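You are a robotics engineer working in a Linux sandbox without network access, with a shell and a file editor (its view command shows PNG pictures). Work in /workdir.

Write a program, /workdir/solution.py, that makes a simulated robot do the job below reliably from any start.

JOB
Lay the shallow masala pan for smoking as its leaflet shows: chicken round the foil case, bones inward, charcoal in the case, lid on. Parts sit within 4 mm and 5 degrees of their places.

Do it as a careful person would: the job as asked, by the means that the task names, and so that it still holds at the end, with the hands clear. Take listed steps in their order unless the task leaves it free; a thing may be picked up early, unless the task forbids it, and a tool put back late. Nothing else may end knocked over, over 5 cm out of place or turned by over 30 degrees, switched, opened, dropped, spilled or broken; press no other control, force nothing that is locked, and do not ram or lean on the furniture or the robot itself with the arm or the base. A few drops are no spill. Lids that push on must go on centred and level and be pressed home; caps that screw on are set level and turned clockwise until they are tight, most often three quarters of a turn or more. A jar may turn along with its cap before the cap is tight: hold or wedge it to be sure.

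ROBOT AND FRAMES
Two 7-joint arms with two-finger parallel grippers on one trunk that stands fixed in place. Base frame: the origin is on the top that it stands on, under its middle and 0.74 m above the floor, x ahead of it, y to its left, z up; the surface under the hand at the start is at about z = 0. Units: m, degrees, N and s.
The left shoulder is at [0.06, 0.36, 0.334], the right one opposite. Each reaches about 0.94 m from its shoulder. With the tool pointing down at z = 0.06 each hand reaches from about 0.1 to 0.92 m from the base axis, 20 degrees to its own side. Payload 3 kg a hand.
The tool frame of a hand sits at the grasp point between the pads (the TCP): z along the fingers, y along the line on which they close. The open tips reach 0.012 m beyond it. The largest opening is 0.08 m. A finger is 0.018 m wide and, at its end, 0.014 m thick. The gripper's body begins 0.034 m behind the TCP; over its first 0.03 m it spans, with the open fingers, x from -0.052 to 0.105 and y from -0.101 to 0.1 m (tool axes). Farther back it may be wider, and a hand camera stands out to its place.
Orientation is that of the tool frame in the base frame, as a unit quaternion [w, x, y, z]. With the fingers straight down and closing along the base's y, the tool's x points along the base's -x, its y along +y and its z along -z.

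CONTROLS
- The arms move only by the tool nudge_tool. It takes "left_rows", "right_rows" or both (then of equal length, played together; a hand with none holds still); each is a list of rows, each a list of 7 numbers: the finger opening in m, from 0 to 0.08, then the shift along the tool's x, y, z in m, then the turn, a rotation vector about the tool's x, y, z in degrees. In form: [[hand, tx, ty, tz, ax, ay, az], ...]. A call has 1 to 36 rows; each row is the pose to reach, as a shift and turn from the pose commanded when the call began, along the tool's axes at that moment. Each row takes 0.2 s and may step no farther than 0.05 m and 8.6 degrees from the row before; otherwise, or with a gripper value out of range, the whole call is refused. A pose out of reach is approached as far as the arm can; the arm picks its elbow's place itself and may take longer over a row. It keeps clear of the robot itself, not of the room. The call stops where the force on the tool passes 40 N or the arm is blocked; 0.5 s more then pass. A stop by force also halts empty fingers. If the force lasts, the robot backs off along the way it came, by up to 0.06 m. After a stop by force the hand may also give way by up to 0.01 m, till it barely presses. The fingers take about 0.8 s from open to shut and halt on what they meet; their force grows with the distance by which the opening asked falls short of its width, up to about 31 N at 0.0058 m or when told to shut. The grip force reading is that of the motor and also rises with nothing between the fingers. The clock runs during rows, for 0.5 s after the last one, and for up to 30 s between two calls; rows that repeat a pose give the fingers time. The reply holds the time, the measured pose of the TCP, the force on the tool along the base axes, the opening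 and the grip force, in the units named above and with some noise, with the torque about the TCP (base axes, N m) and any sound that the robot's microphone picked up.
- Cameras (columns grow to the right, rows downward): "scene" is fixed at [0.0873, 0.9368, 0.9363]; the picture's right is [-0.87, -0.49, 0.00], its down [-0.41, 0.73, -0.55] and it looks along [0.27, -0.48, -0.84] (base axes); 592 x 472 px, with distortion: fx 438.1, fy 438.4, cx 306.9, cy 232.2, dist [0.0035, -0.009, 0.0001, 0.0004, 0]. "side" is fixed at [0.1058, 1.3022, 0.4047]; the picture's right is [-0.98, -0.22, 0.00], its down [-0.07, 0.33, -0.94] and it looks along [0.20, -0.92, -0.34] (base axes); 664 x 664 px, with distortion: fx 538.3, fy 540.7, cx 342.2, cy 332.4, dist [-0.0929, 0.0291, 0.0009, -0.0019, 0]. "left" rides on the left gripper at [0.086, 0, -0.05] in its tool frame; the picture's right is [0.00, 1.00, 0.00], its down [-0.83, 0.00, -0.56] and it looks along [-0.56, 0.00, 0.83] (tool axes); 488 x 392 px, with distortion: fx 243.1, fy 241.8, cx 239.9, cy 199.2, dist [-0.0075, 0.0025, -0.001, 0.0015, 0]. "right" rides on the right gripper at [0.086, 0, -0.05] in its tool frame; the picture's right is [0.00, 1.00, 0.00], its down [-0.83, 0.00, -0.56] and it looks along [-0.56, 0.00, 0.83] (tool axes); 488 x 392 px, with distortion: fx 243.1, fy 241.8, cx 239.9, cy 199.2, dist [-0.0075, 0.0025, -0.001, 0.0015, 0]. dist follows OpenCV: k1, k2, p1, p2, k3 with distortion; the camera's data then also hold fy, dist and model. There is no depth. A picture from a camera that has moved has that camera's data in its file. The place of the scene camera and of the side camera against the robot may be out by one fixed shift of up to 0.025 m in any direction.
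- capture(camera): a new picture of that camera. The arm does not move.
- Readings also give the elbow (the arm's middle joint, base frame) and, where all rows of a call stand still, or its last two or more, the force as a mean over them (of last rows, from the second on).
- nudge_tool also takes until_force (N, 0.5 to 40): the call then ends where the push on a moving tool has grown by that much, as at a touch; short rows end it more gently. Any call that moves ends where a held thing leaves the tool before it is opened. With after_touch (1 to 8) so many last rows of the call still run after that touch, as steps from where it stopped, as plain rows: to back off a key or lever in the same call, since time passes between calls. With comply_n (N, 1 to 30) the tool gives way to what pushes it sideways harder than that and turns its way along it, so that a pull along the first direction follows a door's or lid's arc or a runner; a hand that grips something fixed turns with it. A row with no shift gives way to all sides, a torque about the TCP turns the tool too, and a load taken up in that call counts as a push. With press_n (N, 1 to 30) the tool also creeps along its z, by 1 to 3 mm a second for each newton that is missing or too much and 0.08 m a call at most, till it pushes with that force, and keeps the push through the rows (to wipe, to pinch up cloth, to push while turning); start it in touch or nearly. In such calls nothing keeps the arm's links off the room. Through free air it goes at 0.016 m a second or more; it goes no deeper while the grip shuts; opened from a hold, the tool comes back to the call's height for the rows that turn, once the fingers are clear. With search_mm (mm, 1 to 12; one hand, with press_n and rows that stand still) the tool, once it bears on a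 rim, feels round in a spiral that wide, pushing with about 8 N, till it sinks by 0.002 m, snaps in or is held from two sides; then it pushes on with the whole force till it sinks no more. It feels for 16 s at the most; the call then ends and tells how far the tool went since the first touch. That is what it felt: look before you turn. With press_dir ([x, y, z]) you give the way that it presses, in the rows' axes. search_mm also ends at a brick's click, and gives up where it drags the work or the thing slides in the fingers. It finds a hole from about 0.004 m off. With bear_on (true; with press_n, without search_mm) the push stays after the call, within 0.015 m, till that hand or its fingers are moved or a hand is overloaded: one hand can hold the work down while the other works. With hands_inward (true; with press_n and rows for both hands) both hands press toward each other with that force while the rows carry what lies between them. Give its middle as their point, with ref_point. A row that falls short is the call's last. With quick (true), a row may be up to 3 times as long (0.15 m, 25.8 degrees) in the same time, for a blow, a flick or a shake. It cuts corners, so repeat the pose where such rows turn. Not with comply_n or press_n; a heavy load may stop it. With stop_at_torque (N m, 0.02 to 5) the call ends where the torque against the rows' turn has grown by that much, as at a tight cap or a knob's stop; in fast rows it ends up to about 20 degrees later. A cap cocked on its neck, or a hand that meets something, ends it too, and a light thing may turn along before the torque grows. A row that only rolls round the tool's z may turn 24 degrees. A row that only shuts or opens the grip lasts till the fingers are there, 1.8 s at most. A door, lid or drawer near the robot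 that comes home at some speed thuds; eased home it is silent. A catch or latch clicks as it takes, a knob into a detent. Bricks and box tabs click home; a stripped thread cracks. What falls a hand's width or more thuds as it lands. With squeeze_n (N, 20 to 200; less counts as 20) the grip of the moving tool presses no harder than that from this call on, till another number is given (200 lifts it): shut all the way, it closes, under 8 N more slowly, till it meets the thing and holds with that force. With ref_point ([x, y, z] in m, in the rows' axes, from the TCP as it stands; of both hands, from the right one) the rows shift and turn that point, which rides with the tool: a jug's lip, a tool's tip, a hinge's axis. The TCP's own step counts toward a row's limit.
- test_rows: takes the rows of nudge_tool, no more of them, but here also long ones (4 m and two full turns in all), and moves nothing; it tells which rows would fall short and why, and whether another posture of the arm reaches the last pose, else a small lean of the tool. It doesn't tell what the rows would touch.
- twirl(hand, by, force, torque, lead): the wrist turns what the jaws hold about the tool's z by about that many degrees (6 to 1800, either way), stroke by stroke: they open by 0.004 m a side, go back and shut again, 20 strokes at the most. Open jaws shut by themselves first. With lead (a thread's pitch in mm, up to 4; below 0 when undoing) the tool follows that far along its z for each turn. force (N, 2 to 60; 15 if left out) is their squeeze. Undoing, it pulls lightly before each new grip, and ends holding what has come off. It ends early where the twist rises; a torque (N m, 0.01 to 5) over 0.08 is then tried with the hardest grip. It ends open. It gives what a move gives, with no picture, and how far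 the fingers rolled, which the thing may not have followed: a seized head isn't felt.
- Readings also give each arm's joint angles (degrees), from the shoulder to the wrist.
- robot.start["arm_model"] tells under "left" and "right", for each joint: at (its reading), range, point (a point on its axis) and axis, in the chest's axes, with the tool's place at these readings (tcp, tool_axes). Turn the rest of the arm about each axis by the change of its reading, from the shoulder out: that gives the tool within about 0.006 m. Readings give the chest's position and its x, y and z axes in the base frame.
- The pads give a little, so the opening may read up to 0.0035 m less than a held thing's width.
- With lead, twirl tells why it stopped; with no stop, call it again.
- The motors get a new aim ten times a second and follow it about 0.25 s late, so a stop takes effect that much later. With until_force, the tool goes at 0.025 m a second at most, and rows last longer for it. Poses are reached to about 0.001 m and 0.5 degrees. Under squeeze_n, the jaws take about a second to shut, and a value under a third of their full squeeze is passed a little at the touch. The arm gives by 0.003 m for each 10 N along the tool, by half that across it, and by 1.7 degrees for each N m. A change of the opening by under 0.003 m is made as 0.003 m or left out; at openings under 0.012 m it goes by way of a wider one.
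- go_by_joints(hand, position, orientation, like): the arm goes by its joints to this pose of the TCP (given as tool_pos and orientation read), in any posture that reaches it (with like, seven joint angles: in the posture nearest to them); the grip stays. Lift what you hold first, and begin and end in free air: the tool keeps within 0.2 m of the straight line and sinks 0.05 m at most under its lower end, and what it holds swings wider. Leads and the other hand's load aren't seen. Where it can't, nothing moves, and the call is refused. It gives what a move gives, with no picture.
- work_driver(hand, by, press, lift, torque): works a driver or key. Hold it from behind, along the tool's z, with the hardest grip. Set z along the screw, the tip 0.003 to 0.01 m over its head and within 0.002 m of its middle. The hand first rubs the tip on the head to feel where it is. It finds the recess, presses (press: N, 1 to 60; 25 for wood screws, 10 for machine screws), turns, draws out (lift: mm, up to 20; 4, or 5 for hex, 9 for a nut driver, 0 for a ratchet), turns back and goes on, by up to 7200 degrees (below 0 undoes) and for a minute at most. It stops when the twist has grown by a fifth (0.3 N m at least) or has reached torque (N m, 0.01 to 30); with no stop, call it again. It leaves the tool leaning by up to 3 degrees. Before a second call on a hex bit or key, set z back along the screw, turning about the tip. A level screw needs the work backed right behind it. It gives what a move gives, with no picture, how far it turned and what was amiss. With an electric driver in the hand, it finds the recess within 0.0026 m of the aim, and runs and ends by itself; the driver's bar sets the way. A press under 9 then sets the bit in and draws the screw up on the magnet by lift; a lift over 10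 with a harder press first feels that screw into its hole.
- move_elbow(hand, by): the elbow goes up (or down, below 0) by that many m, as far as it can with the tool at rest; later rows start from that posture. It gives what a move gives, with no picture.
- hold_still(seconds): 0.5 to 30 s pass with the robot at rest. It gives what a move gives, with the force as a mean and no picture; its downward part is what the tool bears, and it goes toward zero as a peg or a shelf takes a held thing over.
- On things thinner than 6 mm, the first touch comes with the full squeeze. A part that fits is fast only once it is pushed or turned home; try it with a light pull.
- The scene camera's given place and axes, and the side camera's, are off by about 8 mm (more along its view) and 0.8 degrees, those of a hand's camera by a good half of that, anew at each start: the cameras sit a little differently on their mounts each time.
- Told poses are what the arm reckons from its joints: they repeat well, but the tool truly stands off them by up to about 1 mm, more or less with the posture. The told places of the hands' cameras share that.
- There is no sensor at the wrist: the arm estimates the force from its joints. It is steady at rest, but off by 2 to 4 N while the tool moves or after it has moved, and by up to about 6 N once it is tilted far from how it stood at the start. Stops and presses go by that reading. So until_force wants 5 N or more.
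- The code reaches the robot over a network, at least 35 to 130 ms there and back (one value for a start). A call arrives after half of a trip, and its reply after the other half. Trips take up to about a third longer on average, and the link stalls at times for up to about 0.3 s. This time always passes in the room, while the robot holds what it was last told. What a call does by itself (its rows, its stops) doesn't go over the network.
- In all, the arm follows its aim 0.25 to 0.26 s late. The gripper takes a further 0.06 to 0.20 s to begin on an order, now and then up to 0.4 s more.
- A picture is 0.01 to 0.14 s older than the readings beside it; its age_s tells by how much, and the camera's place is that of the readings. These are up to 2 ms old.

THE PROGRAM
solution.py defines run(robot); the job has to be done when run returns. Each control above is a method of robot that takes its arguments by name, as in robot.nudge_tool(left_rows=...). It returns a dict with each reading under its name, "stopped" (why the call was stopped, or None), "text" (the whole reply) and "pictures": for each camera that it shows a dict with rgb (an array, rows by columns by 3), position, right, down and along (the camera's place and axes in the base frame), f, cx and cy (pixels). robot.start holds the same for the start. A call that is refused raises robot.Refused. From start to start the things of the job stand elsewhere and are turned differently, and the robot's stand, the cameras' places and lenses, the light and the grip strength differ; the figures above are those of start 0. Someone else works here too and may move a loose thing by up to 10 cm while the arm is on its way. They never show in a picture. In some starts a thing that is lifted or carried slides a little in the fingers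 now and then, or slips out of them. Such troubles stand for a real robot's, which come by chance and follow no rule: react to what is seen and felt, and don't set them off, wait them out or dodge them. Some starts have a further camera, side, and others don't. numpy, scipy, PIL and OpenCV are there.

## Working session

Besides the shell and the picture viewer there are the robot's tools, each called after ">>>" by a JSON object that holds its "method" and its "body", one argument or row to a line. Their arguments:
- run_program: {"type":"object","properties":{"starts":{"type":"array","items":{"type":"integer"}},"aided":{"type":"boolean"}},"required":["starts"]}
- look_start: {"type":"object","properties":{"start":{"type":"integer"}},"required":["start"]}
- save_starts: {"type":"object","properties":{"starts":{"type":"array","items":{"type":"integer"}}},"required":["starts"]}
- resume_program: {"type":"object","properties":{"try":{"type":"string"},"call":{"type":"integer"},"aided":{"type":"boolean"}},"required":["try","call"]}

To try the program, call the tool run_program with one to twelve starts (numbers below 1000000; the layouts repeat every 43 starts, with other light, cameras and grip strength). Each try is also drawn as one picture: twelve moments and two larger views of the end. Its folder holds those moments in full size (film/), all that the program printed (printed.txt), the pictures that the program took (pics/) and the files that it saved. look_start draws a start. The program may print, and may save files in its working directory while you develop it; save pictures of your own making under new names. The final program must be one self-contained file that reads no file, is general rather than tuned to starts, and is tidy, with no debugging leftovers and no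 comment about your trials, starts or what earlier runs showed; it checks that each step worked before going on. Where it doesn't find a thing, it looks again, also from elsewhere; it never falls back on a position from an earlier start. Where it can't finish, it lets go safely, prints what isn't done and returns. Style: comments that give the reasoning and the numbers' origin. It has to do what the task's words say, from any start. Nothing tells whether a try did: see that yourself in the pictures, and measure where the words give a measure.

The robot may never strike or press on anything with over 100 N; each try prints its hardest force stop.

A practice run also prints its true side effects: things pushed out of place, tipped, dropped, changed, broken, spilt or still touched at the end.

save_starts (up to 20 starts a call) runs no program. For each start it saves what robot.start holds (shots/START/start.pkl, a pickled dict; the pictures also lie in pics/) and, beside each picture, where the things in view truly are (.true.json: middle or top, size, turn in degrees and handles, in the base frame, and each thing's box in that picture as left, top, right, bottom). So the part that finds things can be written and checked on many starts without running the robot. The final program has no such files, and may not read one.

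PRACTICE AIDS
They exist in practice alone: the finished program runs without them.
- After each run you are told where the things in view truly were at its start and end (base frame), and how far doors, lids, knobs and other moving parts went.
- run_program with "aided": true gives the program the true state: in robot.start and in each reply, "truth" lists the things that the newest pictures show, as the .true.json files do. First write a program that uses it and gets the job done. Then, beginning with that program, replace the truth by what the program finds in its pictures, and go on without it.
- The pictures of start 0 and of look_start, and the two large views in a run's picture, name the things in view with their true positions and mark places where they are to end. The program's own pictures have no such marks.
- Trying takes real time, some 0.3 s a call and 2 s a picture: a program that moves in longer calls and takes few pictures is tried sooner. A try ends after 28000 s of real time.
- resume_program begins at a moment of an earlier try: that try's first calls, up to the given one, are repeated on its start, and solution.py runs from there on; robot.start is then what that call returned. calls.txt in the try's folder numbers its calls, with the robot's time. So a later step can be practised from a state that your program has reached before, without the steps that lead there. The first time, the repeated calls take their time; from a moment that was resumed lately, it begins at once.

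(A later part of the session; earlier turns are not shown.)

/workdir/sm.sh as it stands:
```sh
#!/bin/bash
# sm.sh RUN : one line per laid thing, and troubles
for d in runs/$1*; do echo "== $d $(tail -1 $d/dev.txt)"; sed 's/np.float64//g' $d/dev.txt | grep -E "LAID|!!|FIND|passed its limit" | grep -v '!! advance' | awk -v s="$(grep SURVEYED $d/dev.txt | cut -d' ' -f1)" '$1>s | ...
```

```bash
cd /workdir; ls; ./sm.sh 055; grep 'shifted?' runs/055*/dev.txt; python3 fe.py 055
```

```text
__pycache__
a1.py
a2.py
a3.py
a4.py
a5.py
a6.py
a7.py
a8.py
a9.py
aik.py
build.sh
c1.py
c2.py
c3.py
c4.py
c5.py
c5.txt
c6.py
c7.py
c8.py
c9.py
coalmatch.py
d1.py
d10.py
d11.py
d12.py
d2.py
d20.py
d21.py
d22.py
d3.py
d4.py
d5.py
d6.py
d7.py
d8.py
d9.py
dl.sh
dry.py
dump.py
dv.py
e1.py
e10.py
e11.py
e12.py
e2.py
e20.py
e21.py
e22.py
e23.py
e3.py
e4.py
e5.py
e6.py
e7.py
e8.py
e9.py
e_1.py
e_2.py
e_3.py
ed.py
exp.sh
fake.py
fe.py
final.py
hl.sh
holds.py
hull.py
hull2.py
hull3.py
k1.py
k10.py
k11.py
k12.py
k13.py
k14.py
k15.py
k16.py
k17.py
k18.py
k2.py
k3.py
k4.py
k5.py
k6.py
k7.py
k8.py
k9.py
leaf1.npy
lib.py
lids.py
m1.py
m2.py
m3.py
m4.py
m5.py
m6.py
m7.py
models.pkl
models2.pkl
mont.py
mounts026.pkl
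mv.py
p1.py
p2.py
p3.py
p4.py
p5.py
p6.py
p7.py
p8.py
pics
q1.py
q2.py
q3.py
q4.py
q5.py
q6.py
q7.py
q8.py
reach.py
rect.py
runs
shapefit.py
shapefit2.py
shapes.pkl
shots
show.py
sm.sh
solution.py
src
src_old1
src_old2
src_old3
src_old4
src_old5
st.py
start0
t1.py
t2.py
t3.py
t4.py
t5.py
truth.py
v
x1.py
x2.py
x3.py
x4.py
x5.py
x6.py
x7.py
x8.py
x_probe.py
z1.py
== runs/055_start1055 899 1108s END real 1115 cpu 109
93 foil case s(-0.2 0.5 0.) T(0.7 -0.7 0 t0)|120 dr s(-0.9 -0. -0.6) T(0.4 -0.2 -1 t0)|150 dr s(-1.4 -0.2 0.2) T(-0.4 -0.5 0 t0)|171 !! DROP dr 0.021|172 !! set_down it has slipped out of the fingers match 1.98|174 FIND dr|174 FIND pan|229 dr s(-0.4 -0.8 -0.7) T(0.9 -1. -1 t0)|260 dr s(1.4 -0.4 1.6) T(0.6 -0.8 2 t0)|287 dr s(-0.5 1.1 0.5) T(0.6 2. 0 t0)|312 !! DROP chunk 0.022|313 !! set_down it has slipped out of the fingers match 2.02|315 FIND chunk|315 FIND pan|353 chunk s(0.1 0.4 -0.3) T(1. 0. 2 t0)|413 chunk s(-1.2 0.4 -1.) T(-1.5 0.9 -0 t0)|468 !! DROP chunk 0.018|469 !! set_down it has slipped out of the fingers match 1.95|471 FIND chunk|471 FIND pan|675 !! DROP charcoal 0.019|676 !! set_down it has slipped out of the fingers match 1.67|678 FIND charcoal|678 FIND pan|795 !! DROP lid 0.029|796 !! set_down it has slipped out of the fingers match 1.62|796 !! move_lid it has slipped out of the fingers match 1.62|797 FIND lid|899 !! find the lid is nowhere to be seen match 0.13|899 !! lay the lid is nowhere to be seen match 0.13
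== runs/055_start1056 724 908s END real 966 cpu 110
71 !! confirm there is no view of [0.12 0.43 0.02] match 0.25|107 !! DROP foil case 0.024|108 !! set_down it has slipped out of the fingers match 1.64|110 FIND foil case|110 FIND pan|156 dr s(0.3 -0.4 -0.4) T(0.6 -0.6 0 t0)|180 !! DROP dr 0.022|181 !! set_down it has slipped out of the fingers match 1.87|183 FIND dr|183 FIND pan|228 dr s(-1. 0.5 0.4) T(-0.4 -0.5 1 t0)|259 dr s(0.8 0. -0.9) T(1.1 0.5 0 t0)|284 !! DROP dr 0.025|285 !! set_down it has slipped out of the fingers match 1.97|287 FIND dr|287 FIND pan|336 dr s(-0.8 -0.3 0.6) T(0.3 -0.2 1 t0)|371 chunk s(0.1 0.7 -1.6) T(0. 0.5 0 t0)|396 !! DROP chunk 0.018|397 !! set_down it has slipped out of the fingers match 2.12|399 FIND chunk|399 FIND pan|442 !! DROP chunk 0.027|443 !! set_down it has slipped out of the fingers match 0.75|445 FIND chunk|445 FIND tray|480 !! DROP chunk 0.015|481 !! set_down it has slipped out of the fingers match 2.08|483 FIND chunk|483 FIND pan|566 !! DROP charcoal 0.017|567 !! set_down it has slipped out of the fingers match 1.75|569 FIND charcoal|569 FIND tray|643 !! DROP charcoal 0.031|644 !! set_down it has slipped out of the fingers match 1.81|646 FIND charcoal|646 FIND pan|717 lid s(-0.4 0.4 -0.) T(-0.5 0.9 0 t0)
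== runs/055_start1057 689 807s END real 875 cpu 99
106 !! DROP foil case 0.024|107 !! set_down it has slipped out of the fingers match 1.75|109 FIND foil case|109 FIND pan|156 dr s(-0.9 -0.4 -0.3) T(0.4 -0.2 0 t0)|185 dr s(-0.8 0. -0.) T(1. -0.4 -1 t0)|213 dr s(-0.9 -0.2 0.8) T(0.5 1.1 0 t0)|237 !! DROP dr 0.013|238 !! set_down it has slipped out of the fingers match 1.97|240 FIND dr|240 FIND pan|295 dr s(-0.6 -0.8 0.3) T(-0.4 -0.9 1 t0)|323 dr s(-0.2 -0.2 0.4) T(1.2 0.7 1 t0)|350 !! DROP chunk 0.015|351 !! set_down it has slipped out of the fingers match 2.09|353 FIND chunk|353 FIND pan|413 chunk s(-0.5 -0.1 0.3) T(-0.6 0.4 1 t0)|441 chunk s(-0.1 -0.4 -1.1) T(1.1 0.6 1 t0)|512 !! DROP charcoal 0.012|513 !! set_down it has slipped out of the fingers match 1.76|515 FIND charcoal|515 FIND tray|605 charcoal s(-0.2 0.9 -0.3) T(0. 1. 1 t0)|681 lid s(0.2 0.6 0.) T(0.8 0.5 0 t0)
== runs/055_start1059 866 1095s END real 1128 cpu 126
89 !! DROP foil case 0.018|90 !! set_down it has slipped out of the fingers match 1.41|92 FIND foil case|92 FIND pan|129 FIND pan|144 !! DROP dr 0.027|145 !! set_down it has slipped out of the fingers match 2.18|147 FIND dr|147 FIND pan|201 dr s(-0.5 0.5 1.2) T(-1.4 -2.2 1 t0)|225 !! DROP dr 0.015|226 !! set_down it has slipped out of the fingers match 1.94|228 FIND dr|228 FIND pan|269 FIND pan|286 !! DROP dr 0.016|287 !! set_down it has slipped out of the fingers match 2.12|289 FIND dr|289 FIND pan|337 FIND pan|346 !! DROP dr 0.025|347 !! set_down it has slipped out of the fingers match 2.04|349 FIND dr|349 FIND pan|398 dr s(-0.8 0.9 1.2) T(-0.5 -0.7 1 t0)|426 !! DROP chunk 0.013|427 !! set_down it has slipped out of the fingers match 2.17|429 FIND chunk|429 FIND pan|481 !! DROP chunk 0.026|482 !! set_down it has slipped out of the fingers match 2.17|484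 FIND chunk|484 FIND pan|525 !! DROP chunk 0.013|526 !! set_down it has slipped out of the fingers match 2.12|528 FIND chunk|528 FIND pan|560 FIND pan|584 chunk s(1.6 1.3 0.1) T(2.3 -1.3 0 t0)|678 !! DROP charcoal 0.03|679 !! set_down it has slipped out of the fingers match 1.99|681 FIND charcoal|681 FIND tray|759 charcoal s(0.7 0.6 0.3) T(2. -0.1 1 t7)|853 !! DROP lid 0.026|854 !! set_down it has slipped out of the fingers match 1.78|854 !! move_lid it has slipped out of the fingers match 1.78|855 FIND lid
== runs/055_start1060 788 959s END real 995 cpu 110
87 !! DROP foil case 0.031|88 !! set_down it has slipped out of the fingers match 1.70|90 FIND foil case|90 FIND pan|135 dr s(-0.3 -0.6 -0.9) T(-1. -1.7 -1 t0)|164 dr s(-1. 0.3 -0.8) T(-1. 0. -1 t0)|192 dr s(-0.4 1.1 0.2) T(0.6 -0.7 0 t0)|223 dr s(-1. -0.4 -0.9) T(-0.6 -1. -1 t0)|254 dr s(-1.6 0.3 0.3) T(-0.2 -0.6 -0 t0)|279 !! DROP dr 0.03|280 !! set_down it has slipped out of the fingers match 1.72|282 FIND dr|282 FIND pan|327 !! DROP chunk 0.015|328 !! set_down it has slipped out of the fingers match 2.21|330 FIND chunk|330 FIND pan|414 !! DROP chunk 0.031|415 !! set_down it has slipped out of the fingers match 2.07|417 FIND chunk|417 FIND pan|463 chunk s(0.8 0.7 -1.2) T(2. 0.4 -1 t0)|486 !! DROP chunk 0.015|487 !! set_down it has slipped out of the fingers match 0.71|489 FIND chunk|489 FIND tray|523 !! DROP chunk 0.027|524 !! set_down it has slipped out of the fingers match 2.14|526 FIND chunk|526 FIND pan|610 !! DROP charcoal 0.028|611 !! set_down it has slipped out of the fingers match 1.73|613 FIND charcoal|613 FIND tray|693 !! DROP charcoal 0.018|694 !! set_down it has slipped out of the fingers match 1.50|696 FIND charcoal|696 FIND pan|779 lid s(0.5 -0.4 0.) T(0. 0. 0 t0)
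== runs/055_start1062 821 1047s END real 1067 cpu 114
131 foil case s(-0.4 -0.7 -0.) T(-0.8 -0.6 0 t0)|154 !! DROP dr 0.024|155 !! set_down it has slipped out of the fingers match 1.98|157 FIND dr|157 FIND pan|211 dr s(0. -0.4 0.4) T(0.7 -1.2 -0 t0)|239 dr s(-1.1 -0.1 0.3) T(0.2 -1.2 0 t0)|270 dr s(0.2 -0.4 -0.2) T(1.1 -0.3 0 t0)|295 !! DROP dr 0.024|296 !! set_down it has slipped out of the fingers match 1.94|298 FIND dr|298 FIND pan|330 dr s(-0.4 0.2 0.3) T(1.4 -0.3 -0 t0)|355 !! DROP dr 0.019|356 !! set_down it has slipped out of the fingers match 2.00|358 FIND dr|358 FIND pan|410 !! DROP chunk 0.025|411 !! set_down it has slipped out of the fingers match 1.98|413 FIND chunk|413 FIND pan|473 chunk s(-1.8 0.2 -0.9) T(-0.4 -1.8 -1 t0)|500 chunk s(0.5 -0.2 -0.2) T(0.7 -1.4 1 t0)|583 !! DROP charcoal 0.03|584 !! set_down it has slipped out of the fingers match 1.53|586 FIND charcoal|586 FIND tray|716 charcoal s(0.2 0.4 -0.6) T(-0.9 1.1 0 t0)|785 !! DROP lid 0.016|786 !! set_down it has slipped out of the fingers match 1.47|786 !! move_lid it has slipped out of the fingers match 1.47|787 FIND lid
runs/055_start1056/dev.txt:724 908s   shifted? [0.5 1.6 0.3 0.3 0.4 0.6 0.9 1.7 0.5 5.9] [1.01 0.98 1.02 1.03 1.   1.01 0.98 1.   1.   0.87]
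runs/055_start1057/dev.txt:689 807s   shifted? [0.4 0.6 0.4 1.1 0.1 1.5 0.3 0.9 1.8 2. ] [1.   0.98 0.99 0.97 0.99 1.01 1.   1.   0.99 0.99]
runs/055_start1059/dev.txt:866 1095s   shifted? [0.3 0.7 0.3 0.3 0.7 0.9 0.7 0.9 2.2 1.6] [1.   1.02 0.99 0.98 1.03 0.97 0.99 1.   0.93 1.  ]
runs/055_start1060/dev.txt:788 959s   shifted? [0.3 0.5 1.4 0.4 0.5 0.4 0.6 1.5 0.7 0.4] [1.   1.03 1.   1.   0.99 0.99 1.02 1.   1.   1.  ]
runs/055_start1062/dev.txt:821 1047s   shifted? [0.1 0.3 1.2 0.6 0.2 0.3 0.4 2.4 2.4 0.8] [1.   1.   1.02 1.03 1.03 1.02 1.01 0.97 0.97 1.  ]
055_start1055 12 things; worst drum 3.5 mm, thig 2 deg, drum tilt 0
055_start1056 12 things; worst coal 2.0 mm, drum 1 deg, drum tilt 0
055_start1057 12 things; worst case 2.0 mm, drum 1 deg, drum tilt 0
055_start1059 12 things; worst thig 2.4 mm, drum 1 deg, drum tilt 0
055_start1060 12 things; worst thig 2.8 mm, drum 1 deg, drum tilt 0
055_start1062 12 things; worst thig 2.0 mm, drum 1 deg, drum tilt 0
```

```bash
cd /workdir; cat src/40_things.py src/41_eyes.py
```

```text
# ---------------------------------------------------------------- the things

MASALA, TRAY_FLOOR, CASE_FLOOR = 0.008, 0.004, 0.003    # how high they lift what lies on them

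HALF_TURNS = (rot_x(180), rot_y(180), rot_z(180))

Grip = namedtuple("Grip", "pose width")     # the tool in the thing's frame; the width between the pads


def resting(shape, turns):
    """The shape turned in each of these ways, with its lowest point at z = 0."""
    return [Pose([0, 0, -(shape.points @ R[2]).min()], R) for R in turns]


class Thing:
    """A loose thing, and where it was last seen."""

    rests = [Pose()]    # the ways in which it may lie on a level surface
    usual = 1           # so many of them come about unless it is dropped
    turn = 0            # degrees between the headings to try in a search; 0 for a round thing
    spacing = 0.004     # and m between the places
    widths = ()         # between the pads, along its x, y and z
    bulk = (0, 0, 0)    # where it is thickest
    likenesses = ()     # turns after which it looks much the same from afar
    tipped = False      # whether it leans off the pose that is noted for it

    def __init__(self):
        self.pose = None

    @property
    def points(self):
        return self.pose(self.shape.points)

    @property
    def upright(self):
        return self.pose.R[2, 2] > 0.9

    @property
    def rest(self):
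        """The way in which it lies now, as in rests."""
        return Pose([0, 0, self.pose.p[2] - self.points[:, 2].min()], rot_z(-self.pose.yaw) @ self.pose.R)

    def sweep(self, picture, middle, reach, rests=None):
        return sweep(self.shape, picture, middle, reach, rests or self.rests[:self.usual], self.turn, self.spacing)

    def hints(self, picture, middle):
        """Where it may be in a picture from afar: scores and poses."""
        return self.sweep(picture, middle, 0.5)

    def looks_right(self, picture, pose):
        return True

    def ways(self, shift, degrees):
        """The ways in which it may be off where it is."""
        return sliding(shift, degrees * bool(self.turn))

    def fit(self, pictures, guess, shift, degrees):
        """The best match near a pose, and the pose for it."""
        match, pose = self.shape.fit(pictures, guess, self.ways(shift, degrees))
        # It may have been moved between the pictures, so each of them has to show it.
        return match * all(self.shape.match([picture], pose)[0] > 0.5 * match - 0.15 for picture in pictures), pose

    def grips(self):
        """The grips by which it can be laid in its place."""
        return []

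    def plain_grips(self):
        """Grips across each of its level axes, with the finger tips some 5 or else 10 mm above what it lies on."""
        middle, bottom = self.pose(self.bulk)[:2], self.points[:, 2].min()
        return [Grip(self.pose.inv() @ Pose([*middle, bottom + z], pointing_down(heading(axis) + side, lean)), width)
                for z, leans in ((0.0185, (0, 20, -20, 35, -35, 50, -50)), (0.0235, (45, -45))) for lean in leans
                for axis, width in zip(self.pose.R.T, self.widths) if abs(axis[2]) < 0.5 and width < 0.07
                for side in (90, -90)]

    def turning_up(self):
        """A grip for a quarter turn that brings its top up (or sideways first), and how it then rests.

        The hand leans over the end that goes up, so that it is clear of the surface before and after.
        """
        rising = self.pose.R[:, 2] if self.pose.R[2, 2] > -0.5 else self.pose.R[:, 0]
        frame = flat(*self.pose.p, heading(rising))
        length, _, height = frame.inv()(self.points).max(0)
        tool = frame @ Pose([length - 0.006, 0, height - 0.0055], pointing_down(180, 54))
        width = self.widths[np.argmax(np.abs(frame.R[:, 1] @ self.pose.R))]
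        turned = rot_y(np.degrees(np.arcsin(rising[2])) - 90) @ frame.R.T @ self.pose.R
        return Grip(self.pose.inv() @ tool, width), resting(self.shape, [turned])[0]


class Pan(Thing):
    name, shape = "pan", RIM

    @property
    def points(self):
        return self.pose(np.vstack([RIM.points, circle(0.127, 0.075, 150), HANDLES.points]))

    def holds(self, point):
        return apart(point, self.pose.p) < RIM_RADIUS

    def hides(self, point, camera):
        """The share of a point's surroundings that its wall hides from a camera."""
        sight = np.linspace(point + circle(0.025, 0, 8), camera, 100)
        inside = np.linalg.norm((sight - self.pose.p)[..., :2], axis=2) < RIM_RADIUS + 0.003
        crossing = (inside != inside[0]) & (sight[..., 2] < RIM_HEIGHT)
        return np.mean(crossing.any(0) & (inside[0] == self.holds(point)))


class Tray(Thing):
    name, shape, turn, spacing = "tray", TRAY, 6, 0.012

    def holds(self, point):
        return (np.abs(self.pose.inv()(point)[:2]) < TRAY.points[:, :2].max(0)).all()


class Lid(Thing):
    name, shape, play = "lid", LID, 0.014

    @property
    def points(self):
        return self.pose(np.vstack([LID.points, circle(0.07, 0.03, 60)]))      # with the glass dome

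    def looks_right(self, picture, pose):
        return KNOB.fit([picture], pose, sliding(0.005))[0] > 1.1      # the pan's rim passes for its ring

    def ways(self, shift, degrees):
        # Off the top it may also hang askew, or sit up on the pan's rim.
        return np.diag([shift] * 3 + [0.05] * 3)[:5] if self.pose.p[2] > 0.01 else sliding(shift)

    def grips(self):
        # By the knob. Near the arm's own column, the hand has to lean away from it.
        return [Grip(Pose([0, 0, 0.05], pointing_down(yaw, lean)), 0.037) for lean in (25, 0) for yaw in HEADINGS]


class Case(Thing):
    name, shape, play = "foil case", CASE, 0.012

    def grips(self):
        # High on its flared wall; among the chicken, only the finger tips reach down to its rim.
        return [Grip(Pose([0, 0, z], pointing_down(yaw, lean)), 0.062)
                for z, lean in ((0.024, 0), (0.026, 20), (0.026, -20), (0.026, 35), (0.026, 45), (0.032, 0))
                for yaw in HEADINGS]


class Chicken(Thing):
    turn = 15

    def hints(self, picture, middle):
        return []


class Drumstick(Chicken):
    name, shape, play = "drumstick", DRUMSTICK, 0.008
    rests = [Pose([0, 0, 0.0155])]
    widths, bulk = (0.078, 0.033, 0.031), (0.016, 0, 0)

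    def grips(self):
        # Upright, the gripper's body would meet the pan's rim, so the hand leans toward the pan's
        # middle and clears the rim by 5 mm. The pads lie on the one straight stretch of the meat and
        # reach below its widest line, 2 mm short of the floor; elsewhere the wet taper squeezes out.
        return [Grip(Pose([x, 0, 0.0018], pointing_down(0, lean)), 0.029) for x, lean in ((-0.003, 42), (-0.004, 35))]


class Chunk(Chicken):
    name, shape, play = "chunk", CHUNK, 0.006
    rests = resting(CHUNK, [np.eye(3), rot_x(180), rot_x(90), rot_x(-90), rot_y(90), rot_y(-90)])
    widths, likenesses = (0.047, 0.037, 0.031), HALF_TURNS

    def grips(self):
        # As for a drumstick; it lies farther out, so it is held nearer to its inner end.
        # The high grip is for where its neighbours leave the fingers no room.
        return [Grip(Pose([x, 0, z], pointing_down(0, lean)), 0.037)
                for x, z, lean in ((-0.008, 0.005, 42), (-0.010, 0.005, 35), (-0.008, 0.011, 42))]


class Charcoal(Thing):
    name, shape, play, turn = "charcoal", CHARCOAL, 0.009, 15
    # Its foot is uneven: it stands either plumb or tipped by 7 degrees toward TIPS.
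    TIPS = np.array([0.75, -0.66, 0.0])
    rests = resting(CHARCOAL, [rot_x(92), np.eye(3), rot_x(-90), rot_y(90), rot_y(-90), rot_x(180)])
    usual = 2
    widths, likenesses = (0.0265, 0.023, 0.034), HALF_TURNS

    def hints(self, picture, middle):
        return dark_spots(picture, middle + [0, 0, 0.015], 0.5)

    def looks_right(self, picture, pose):
        brightness = picture.rgb.max(2)
        return np.median(picture.at(brightness, pose(0.6 * CHARCOAL.points))) < 0.6 * np.median(brightness)

    def fit(self, pictures, guess, shift, degrees):
        """Also tells whether it is tipped; the pose is always the plumb one."""
        if not self.upright:
            return super().fit(pictures, guess, shift, degrees)
        fits = []
        for lean in (-2, 0, 7):
            rock = Pose([0, 0, -0.017], rot_vec(np.radians(lean) * np.cross([0, 0, 1], self.TIPS))) @ Pose([0, 0, 0.017])
            match, pose = super().fit(pictures, guess @ rock, shift, degrees)
            fits.append((match, pose @ rock.inv()))
        # The ratio of these two matches is under 0.86 when it is plumb and over 0.96 when it is tipped.
        self.tipped = fits[2][0] > 0.92 * fits[0][0]
        return fits[2 if self.tipped else 1]

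    def grips(self):
        # By its top 4 mm: lower down, the finger tips would drag the case along by its rim. Over
        # the middle of the pan, the arm has room only if the hand leans away from it.
        return [Grip(Pose([0.002, 0, z], pointing_down(180, lean)), 0.023) for z, lean in ((0.025, 14), (0.0257, 22))]


def around(degrees, radius, rest):
    return flat(0, 0, MASALA, degrees) @ Pose([radius, 0, 0]) @ rest


# The leaflet's steps, with the places in its drawing from above (the pan's handles lie along x).
STEPS = ([(Case, Pose([0, 0, MASALA]))]
         + [(Drumstick, around(degrees, 0.0757, Drumstick.rests[0])) for degrees in (10, 130, 250, 50, 170, 290)]
         + [(Chunk, around(degrees, 0.084, Chunk.rests[0])) for degrees in (90, 210, 330)]
         + [(Charcoal, Pose([0, 0, MASALA + CASE_FLOOR]) @ Charcoal.rests[1])])
LID_SEAT = Pose([0, 0, 0.067])


# ---------------------------------------------------------------- looking

HEADINGS = (180, 135, 225, 90, 270, 45, 315, 0)     # of the hand's camera; toward the robot is easiest
OVERVIEWS = ((0.40, 0.30, 0.62), (0.38, 0.70, 0.55), (0.38, -0.10, 0.55))      # places of the camera
FAR = 0.33              # from here a picture shows 0.2 all round, twice as far as a thing may be moved
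# The least match of a thing where it is expected, and where it is not. Chicken on masala
# matches from 0.55 up and bare masala below 0.4; all else stands out more.
SEEN, FOUND = 0.5, 0.8


def easiest(choices, cost, enough=40):
    """The first choice that costs little enough, else the cheapest, and its cost; None if all are impossible."""
    best, least = None, np.inf
    for choice in choices:
        price = cost(choice)
        if price < least:
            best, least = choice, price
        if least < enough:
            break
    return best, least


def viewing(camera, yaw, elevation):
    """The tool pose that has the camera at a place, looking down so steeply away from the heading yaw."""
    axes = pointing_down(yaw, elevation - 56)       # the camera looks in toward the fingers by 34 degrees
    return Pose(camera - axes @ CAMERA_AT, axes)


class Scene:
    """The things of the job, found and followed with the camera on the working hand."""

    def __init__(self, robot, arm):
        self.robot, self.arm = robot, arm
        self.mount = Pose()
        self.pan, self.tray, self.lid, self.case, self.charcoal = Pan(), Tray(), Lid(), Case(), Charcoal()
        self.chicken = [Drumstick() for _ in range(6)] + [Chunk() for _ in range(3)]
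        self.things = [self.pan, self.tray, self.lid, self.case, self.charcoal, *self.chicken]

    # -- what lies where

    def others(self, thing):
        return [other for other in self.things if other is not thing and other.pose is not None]

    def base(self, thing, point):
        """The pan or the tray, if a thing at this point lies on it."""
        for base in (self.pan, self.tray):
            if base.pose is not None and thing not in (self.pan, self.tray, self.lid) and base.holds(point):
                return base
        return None

    def ground(self, thing, point):
        """The point under this one on which a thing would lie."""
        z = {self.pan: MASALA, self.tray: TRAY_FLOOR, None: 0.0}[self.base(thing, point)]
        if thing is self.lid and self.pan.holds(point):
            z = LID_SEAT.p[2]
        elif self.case in self.others(thing) and apart(point, self.case.pose.p) < 0.025:
            z += CASE_FLOOR
        return np.array([point[0], point[1], z])

    def put(self, thing, pose):
        """Note a thing's pose; what lies on the pan or the tray goes along with it."""
        for other in [other for other in self.others(thing) if self.base(other, other.pose.p) is thing]:
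            other.pose = pose @ thing.pose.inv() @ other.pose
        thing.pose = pose

    def is_free(self, thing, pose, picture):
        """Whether a likeness of the thing is neither a drawing on a leaflet nor (a part of) another thing."""
        small = thing not in (self.pan, self.tray, self.lid)
        if self.arm.room.hides(pose.p, picture.pose.p) or (small and self.pan.hides(pose.p, picture.pose.p) > 0.6):
            return False
        for other in self.others(thing):
            if small:
                taken = {self.pan: 0, self.tray: 0, self.lid: 0.125,
                         self.case: 0.03 * (thing is not self.charcoal)}.get(other, 0.03)
            else:
                taken = 0.2 * (thing is not self.lid and other in (self.pan, self.tray, self.lid))
            if apart(pose.p, other.pose.p) < taken:
                return False
        return True

    # -- pictures

    def picture(self):
        data = self.robot.capture(camera=self.arm.side)["pictures"][self.arm.side]
        return Picture(data, self.mount, hand_in_view(self.arm.pose, self.arm.width), (self.arm.pose, self.arm.joints))

    def look_at(self, point, distance, elevation=80, headings=HEADINGS):
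        """A picture of a point from the first of these sides that has a clear view and is easy to reach."""
        def cost(view):
            return self.arm.effort([view]) + (400 * self.pan.hides(point, view(CAMERA_AT)) if self.pan.pose else 0)
        for slope in elevation + np.array([0, -12, 20, -24, 35]):
            view, _ = easiest([viewing(point + rot_z(yaw) @ rot_y(-slope) @ [distance, 0, 0], yaw, slope)
                               for yaw in headings], cost, 80)
            if view:
                self.arm.travel([view])
                return self.picture()
        raise Setback("there is no view of %s" % np.round(point, 2))

    def look_into_pan(self):
        """Two pictures from as near as shows the whole rim."""
        return [self.look_at(self.pan.pose.p + [0, 0, 0.025], 0.24, 78, headings)
                for headings in ((180, 150, 210), (90, 270, 60, 300))]

    def overviews(self):
        pictures = []
        for camera in OVERVIEWS:
            self.arm.travel([viewing(camera, 180, 78)])
            pictures.append(self.picture())
        return pictures

    # -- finding

    def survey(self):
        """Calibrate the camera on the pan, then find the leaflets and all the things."""
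        overviews = self.overviews()
        self.find(self.pan, overviews)
        pictures = [self.look_at(self.pan.pose.p + rot_z(yaw) @ [-0.03, 0, RIM_HEIGHT], 0.25, 63, (yaw, yaw + 25, yaw - 25))
                    for yaw in (180, 90, 270)]
        self.mount, middle = calibrate(pictures + overviews[:1], self.pan.pose.p)
        for picture in pictures + overviews:
            picture.pose = picture.told @ self.mount
        self.pan.pose = HANDLES.fit(pictures, flat(*middle, 0, self.pan.pose.yaw), sliding(0, 6))[1]
        self.arm.room.leaflets = leaflets(overviews)
        for thing in (self.lid, self.case, self.charcoal):
            self.find(thing, overviews)
        picture = self.find(self.tray, overviews)
        self.spot(self.chicken, picture, self.tray.pose.p)
        for piece in self.chicken:
            if piece.pose is None:
                self.find(piece)

    def spot(self, things, picture, middle):
        """Give these things the best matches round a point that no other thing has."""
        kinds = {type(thing): thing for thing in things}.values()
        for _, pose, kind in best_first((match, pose, kind) for kind in kinds
                                        for match, pose in kind.sweep(picture, self.ground(kind, middle), 0.2)
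                                        if match > FOUND):
            thing = next((thing for thing in things if type(thing) is type(kind) and thing.pose is None), None)
            if thing and self.is_free(thing, pose, picture) and thing.looks_right(picture, pose):
                thing.pose = pose

    def places_to_look(self, thing, last, overviews):
        """Where it was; then where it seems to be from high above; then everywhere."""
        if last is not None:
            yield last.p
        hints = best_first((score, pose) for picture in overviews or self.overviews()
                           for score, pose in thing.hints(picture, picture.pose.p * [0.9, 1, 0])
                           if self.is_free(thing, pose, picture))
        yield from [pose.p for _, pose in hints[:4]]
        if self.tray.pose and self.pan.pose:
            yield from [self.tray.pose.p, self.pan.pose.p, *self.pan.pose(circle(0.16, 0, 4))]
        yield from [np.array([x, y, 0]) for y in (0.3, 0.55, 0.05, 0.8, -0.2) for x in (0.52, 0.25)]

    def find(self, thing, overviews=None):
        """Look for a thing till it is found; returns the picture that shows it."""
        last = thing.pose
        if last is not None and self.base(thing, last.p):
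            self.find(self.base(thing, last.p))      # that may be what was moved
            last = thing.pose
        for point in self.places_to_look(thing, last, overviews):
            try:
                # Chicken hardly shows on masala: in the pan it takes a nearer look, and a fainter match counts.
                ground = self.ground(thing, point)
                faint = thing in self.chicken and self.pan.holds(ground)
                picture = self.look_at(ground, 0.25 if faint else FAR)
                likely = [pose for match, pose in thing.sweep(picture, ground, 0.2)
                          if match > (0.4 if faint and self.pan.holds(pose.p) else SEEN)
                          and self.is_free(thing, pose, picture) and thing.looks_right(picture, pose)]
                for pose in likely[:3]:
                    if self.confirm(thing, pose, picture):
                        return picture
            except Setback:
                continue
        raise Failed("the %s is nowhere to be seen" % thing.name)

    def confirm(self, thing, pose, far):
        """Look from nearer and from the side: only the thing itself matches in both pictures."""
        ground = self.ground(thing, pose.p)
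        if thing in (self.pan, self.tray, self.lid):
            pictures = [far] if apart(far.pose.p, ground) < 0.09 else [self.look_at(ground, FAR)]
            match, pose = thing.shape.fit(pictures, pose, sliding(0.02, 4 * (thing is self.tray), 0.02 * (thing is self.pan)))
            if thing is self.pan:
                pose = HANDLES.fit(pictures, flat(*pose.p, thing.pose.yaw if thing.pose else 0), sliding(0, 88), 5)[1].at_height(0)
            elif thing is self.tray:
                # It looks the same turned about: take the heading nearest to the former one.
                pose = min((pose, pose @ flat(0, 0, 0, 180)), key=lambda pose: pose.gap(thing.pose or Pose())[1])
        else:
            near = self.look_at(ground + [0, 0, 0.015], 0.22, 80 if self.pan.holds(ground) else 58)
            fits = []
            for i, rest in enumerate(thing.rests):
                for _, pose in thing.sweep(near, ground, 0.016, [rest])[:1]:
                    match, pose = thing.shape.fit([near, far], pose, sliding(0.003, 5 * bool(thing.turn)))
                    fits.append((match * (1 if i < thing.usual else 0.88), pose))
            match, pose = best_first(fits + [(0, pose)])[0]
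        found = match > (SEEN if thing in self.chicken and self.pan.holds(ground) else FOUND)
        if found:
            self.put(thing, pose)
        return found

    def see(self, thing, pictures, shift, degrees):
        """Refine a thing's pose; it must be about where it is thought to be."""
        match, pose = thing.fit(pictures, thing.pose, shift, degrees)
        if match < SEEN:
            raise Setback("it is not where it was")
        sight = pictures[-1].pose.p - pose.p
        along = rot_z(heading(sight))[:, 0]
        if sight[2] < 1.2 * along @ sight:
            # Seen only from low down, a millimetre of error in height would pass for two along the view.
            pose = pose.shifted(along * (along @ (thing.pose.p - pose.p)))
        elif np.linalg.norm(sight) < 0.16:
            # The camera is calibrated at 0.25; at the fingers' distance, things show 1 mm too near to it.
            pose = pose.shifted(-0.001 * along)
        thing.pose = pose

    def verify(self, thing, pictures):
        """Right side up and from near by, a thing matches at least 8 percent better than its likenesses."""
        if thing.upright and thing.likenesses:
            fits = [thing.shape.fit(pictures, thing.pose @ Pose(R=turn), sliding(0.004, 10))
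                    for turn in (np.eye(3), *thing.likenesses)]
            match, pose = best_first(fits)[0]
            if match > 1.08 * fits[0][0]:
                thing.pose = pose
                raise Misjudged("it lies the other way round")

    def check(self, base, picture, allowed=0.004):
        """Whether the pan or the tray still stands where it did; if not, it is looked for."""
        near, wide = [base.shape.fit([picture], base.pose, sliding(shift)) for shift in (0.0015, 0.008)]
        match, pose = near if near[0] > 0.85 * wide[0] else wide        # a rim has a second edge
        if match > FOUND and apart(pose.p, base.pose.p) < allowed:
            # One picture errs by half a millimetre, so it is weighed against the earlier ones.
            self.put(base, base.pose.shifted(0.4 * (pose.p - base.pose.p)))
            return True
        self.find(base)
        return False

    def see_held_lid(self, picture, expected):
        """The lid's pose in the fingers. It may have slid along the pads and swung about its knob."""
        x, y, z = self.arm.pose.R.T
        swing = np.radians(25) * y
        slides = np.array([[*0.008 * x, 0, 0, 0], [*0.008 * z, 0, 0, 0],
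                           [*np.cross(swing, expected.p - self.arm.pose.p), *swing]])
        self.lid.pose = expected
        match, self.lid.pose = best_first(LID.fit([picture], pose, self.lid.ways(0.004, 0))
                                          for pose in (expected, LID.fit([picture], expected, slides)[1]))[0]
        if match < FOUND:
            raise Setback("it is not where it was in the fingers")

    def has_shifted(self, before):
        """Whether the pan's handles or the chicken have moved since these pictures; the glass lid hides neither."""
        after = []
        for picture in before:
            self.arm.revisit(*picture.stance)
            after.append(self.picture())
        moves, kept = [], []
        for shape, pose in [(HANDLES, self.pan.pose)] + [(piece.shape, piece.pose) for piece in self.chicken]:
            pose = shape.fit(before, pose, sliding(0.004, 4))[1]
            match, now = shape.fit(after, pose, sliding(0.008, 8))
            moves.append(np.linalg.norm(now(shape.points) - pose(shape.points), axis=1).mean())
            kept.append(shape.fit(after, pose, sliding(0.001, 1))[0] / max(match, 0.1))
        DEV('  shifted?', np.round(1000 * np.array(moves), 1), np.round(kept, 2))
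        # Through the glass one piece may fit some mm off, but hardly better than where it was.
        return moves[0] > 0.002 or np.median(moves) > 0.0015 or min(kept) < 0.55
```

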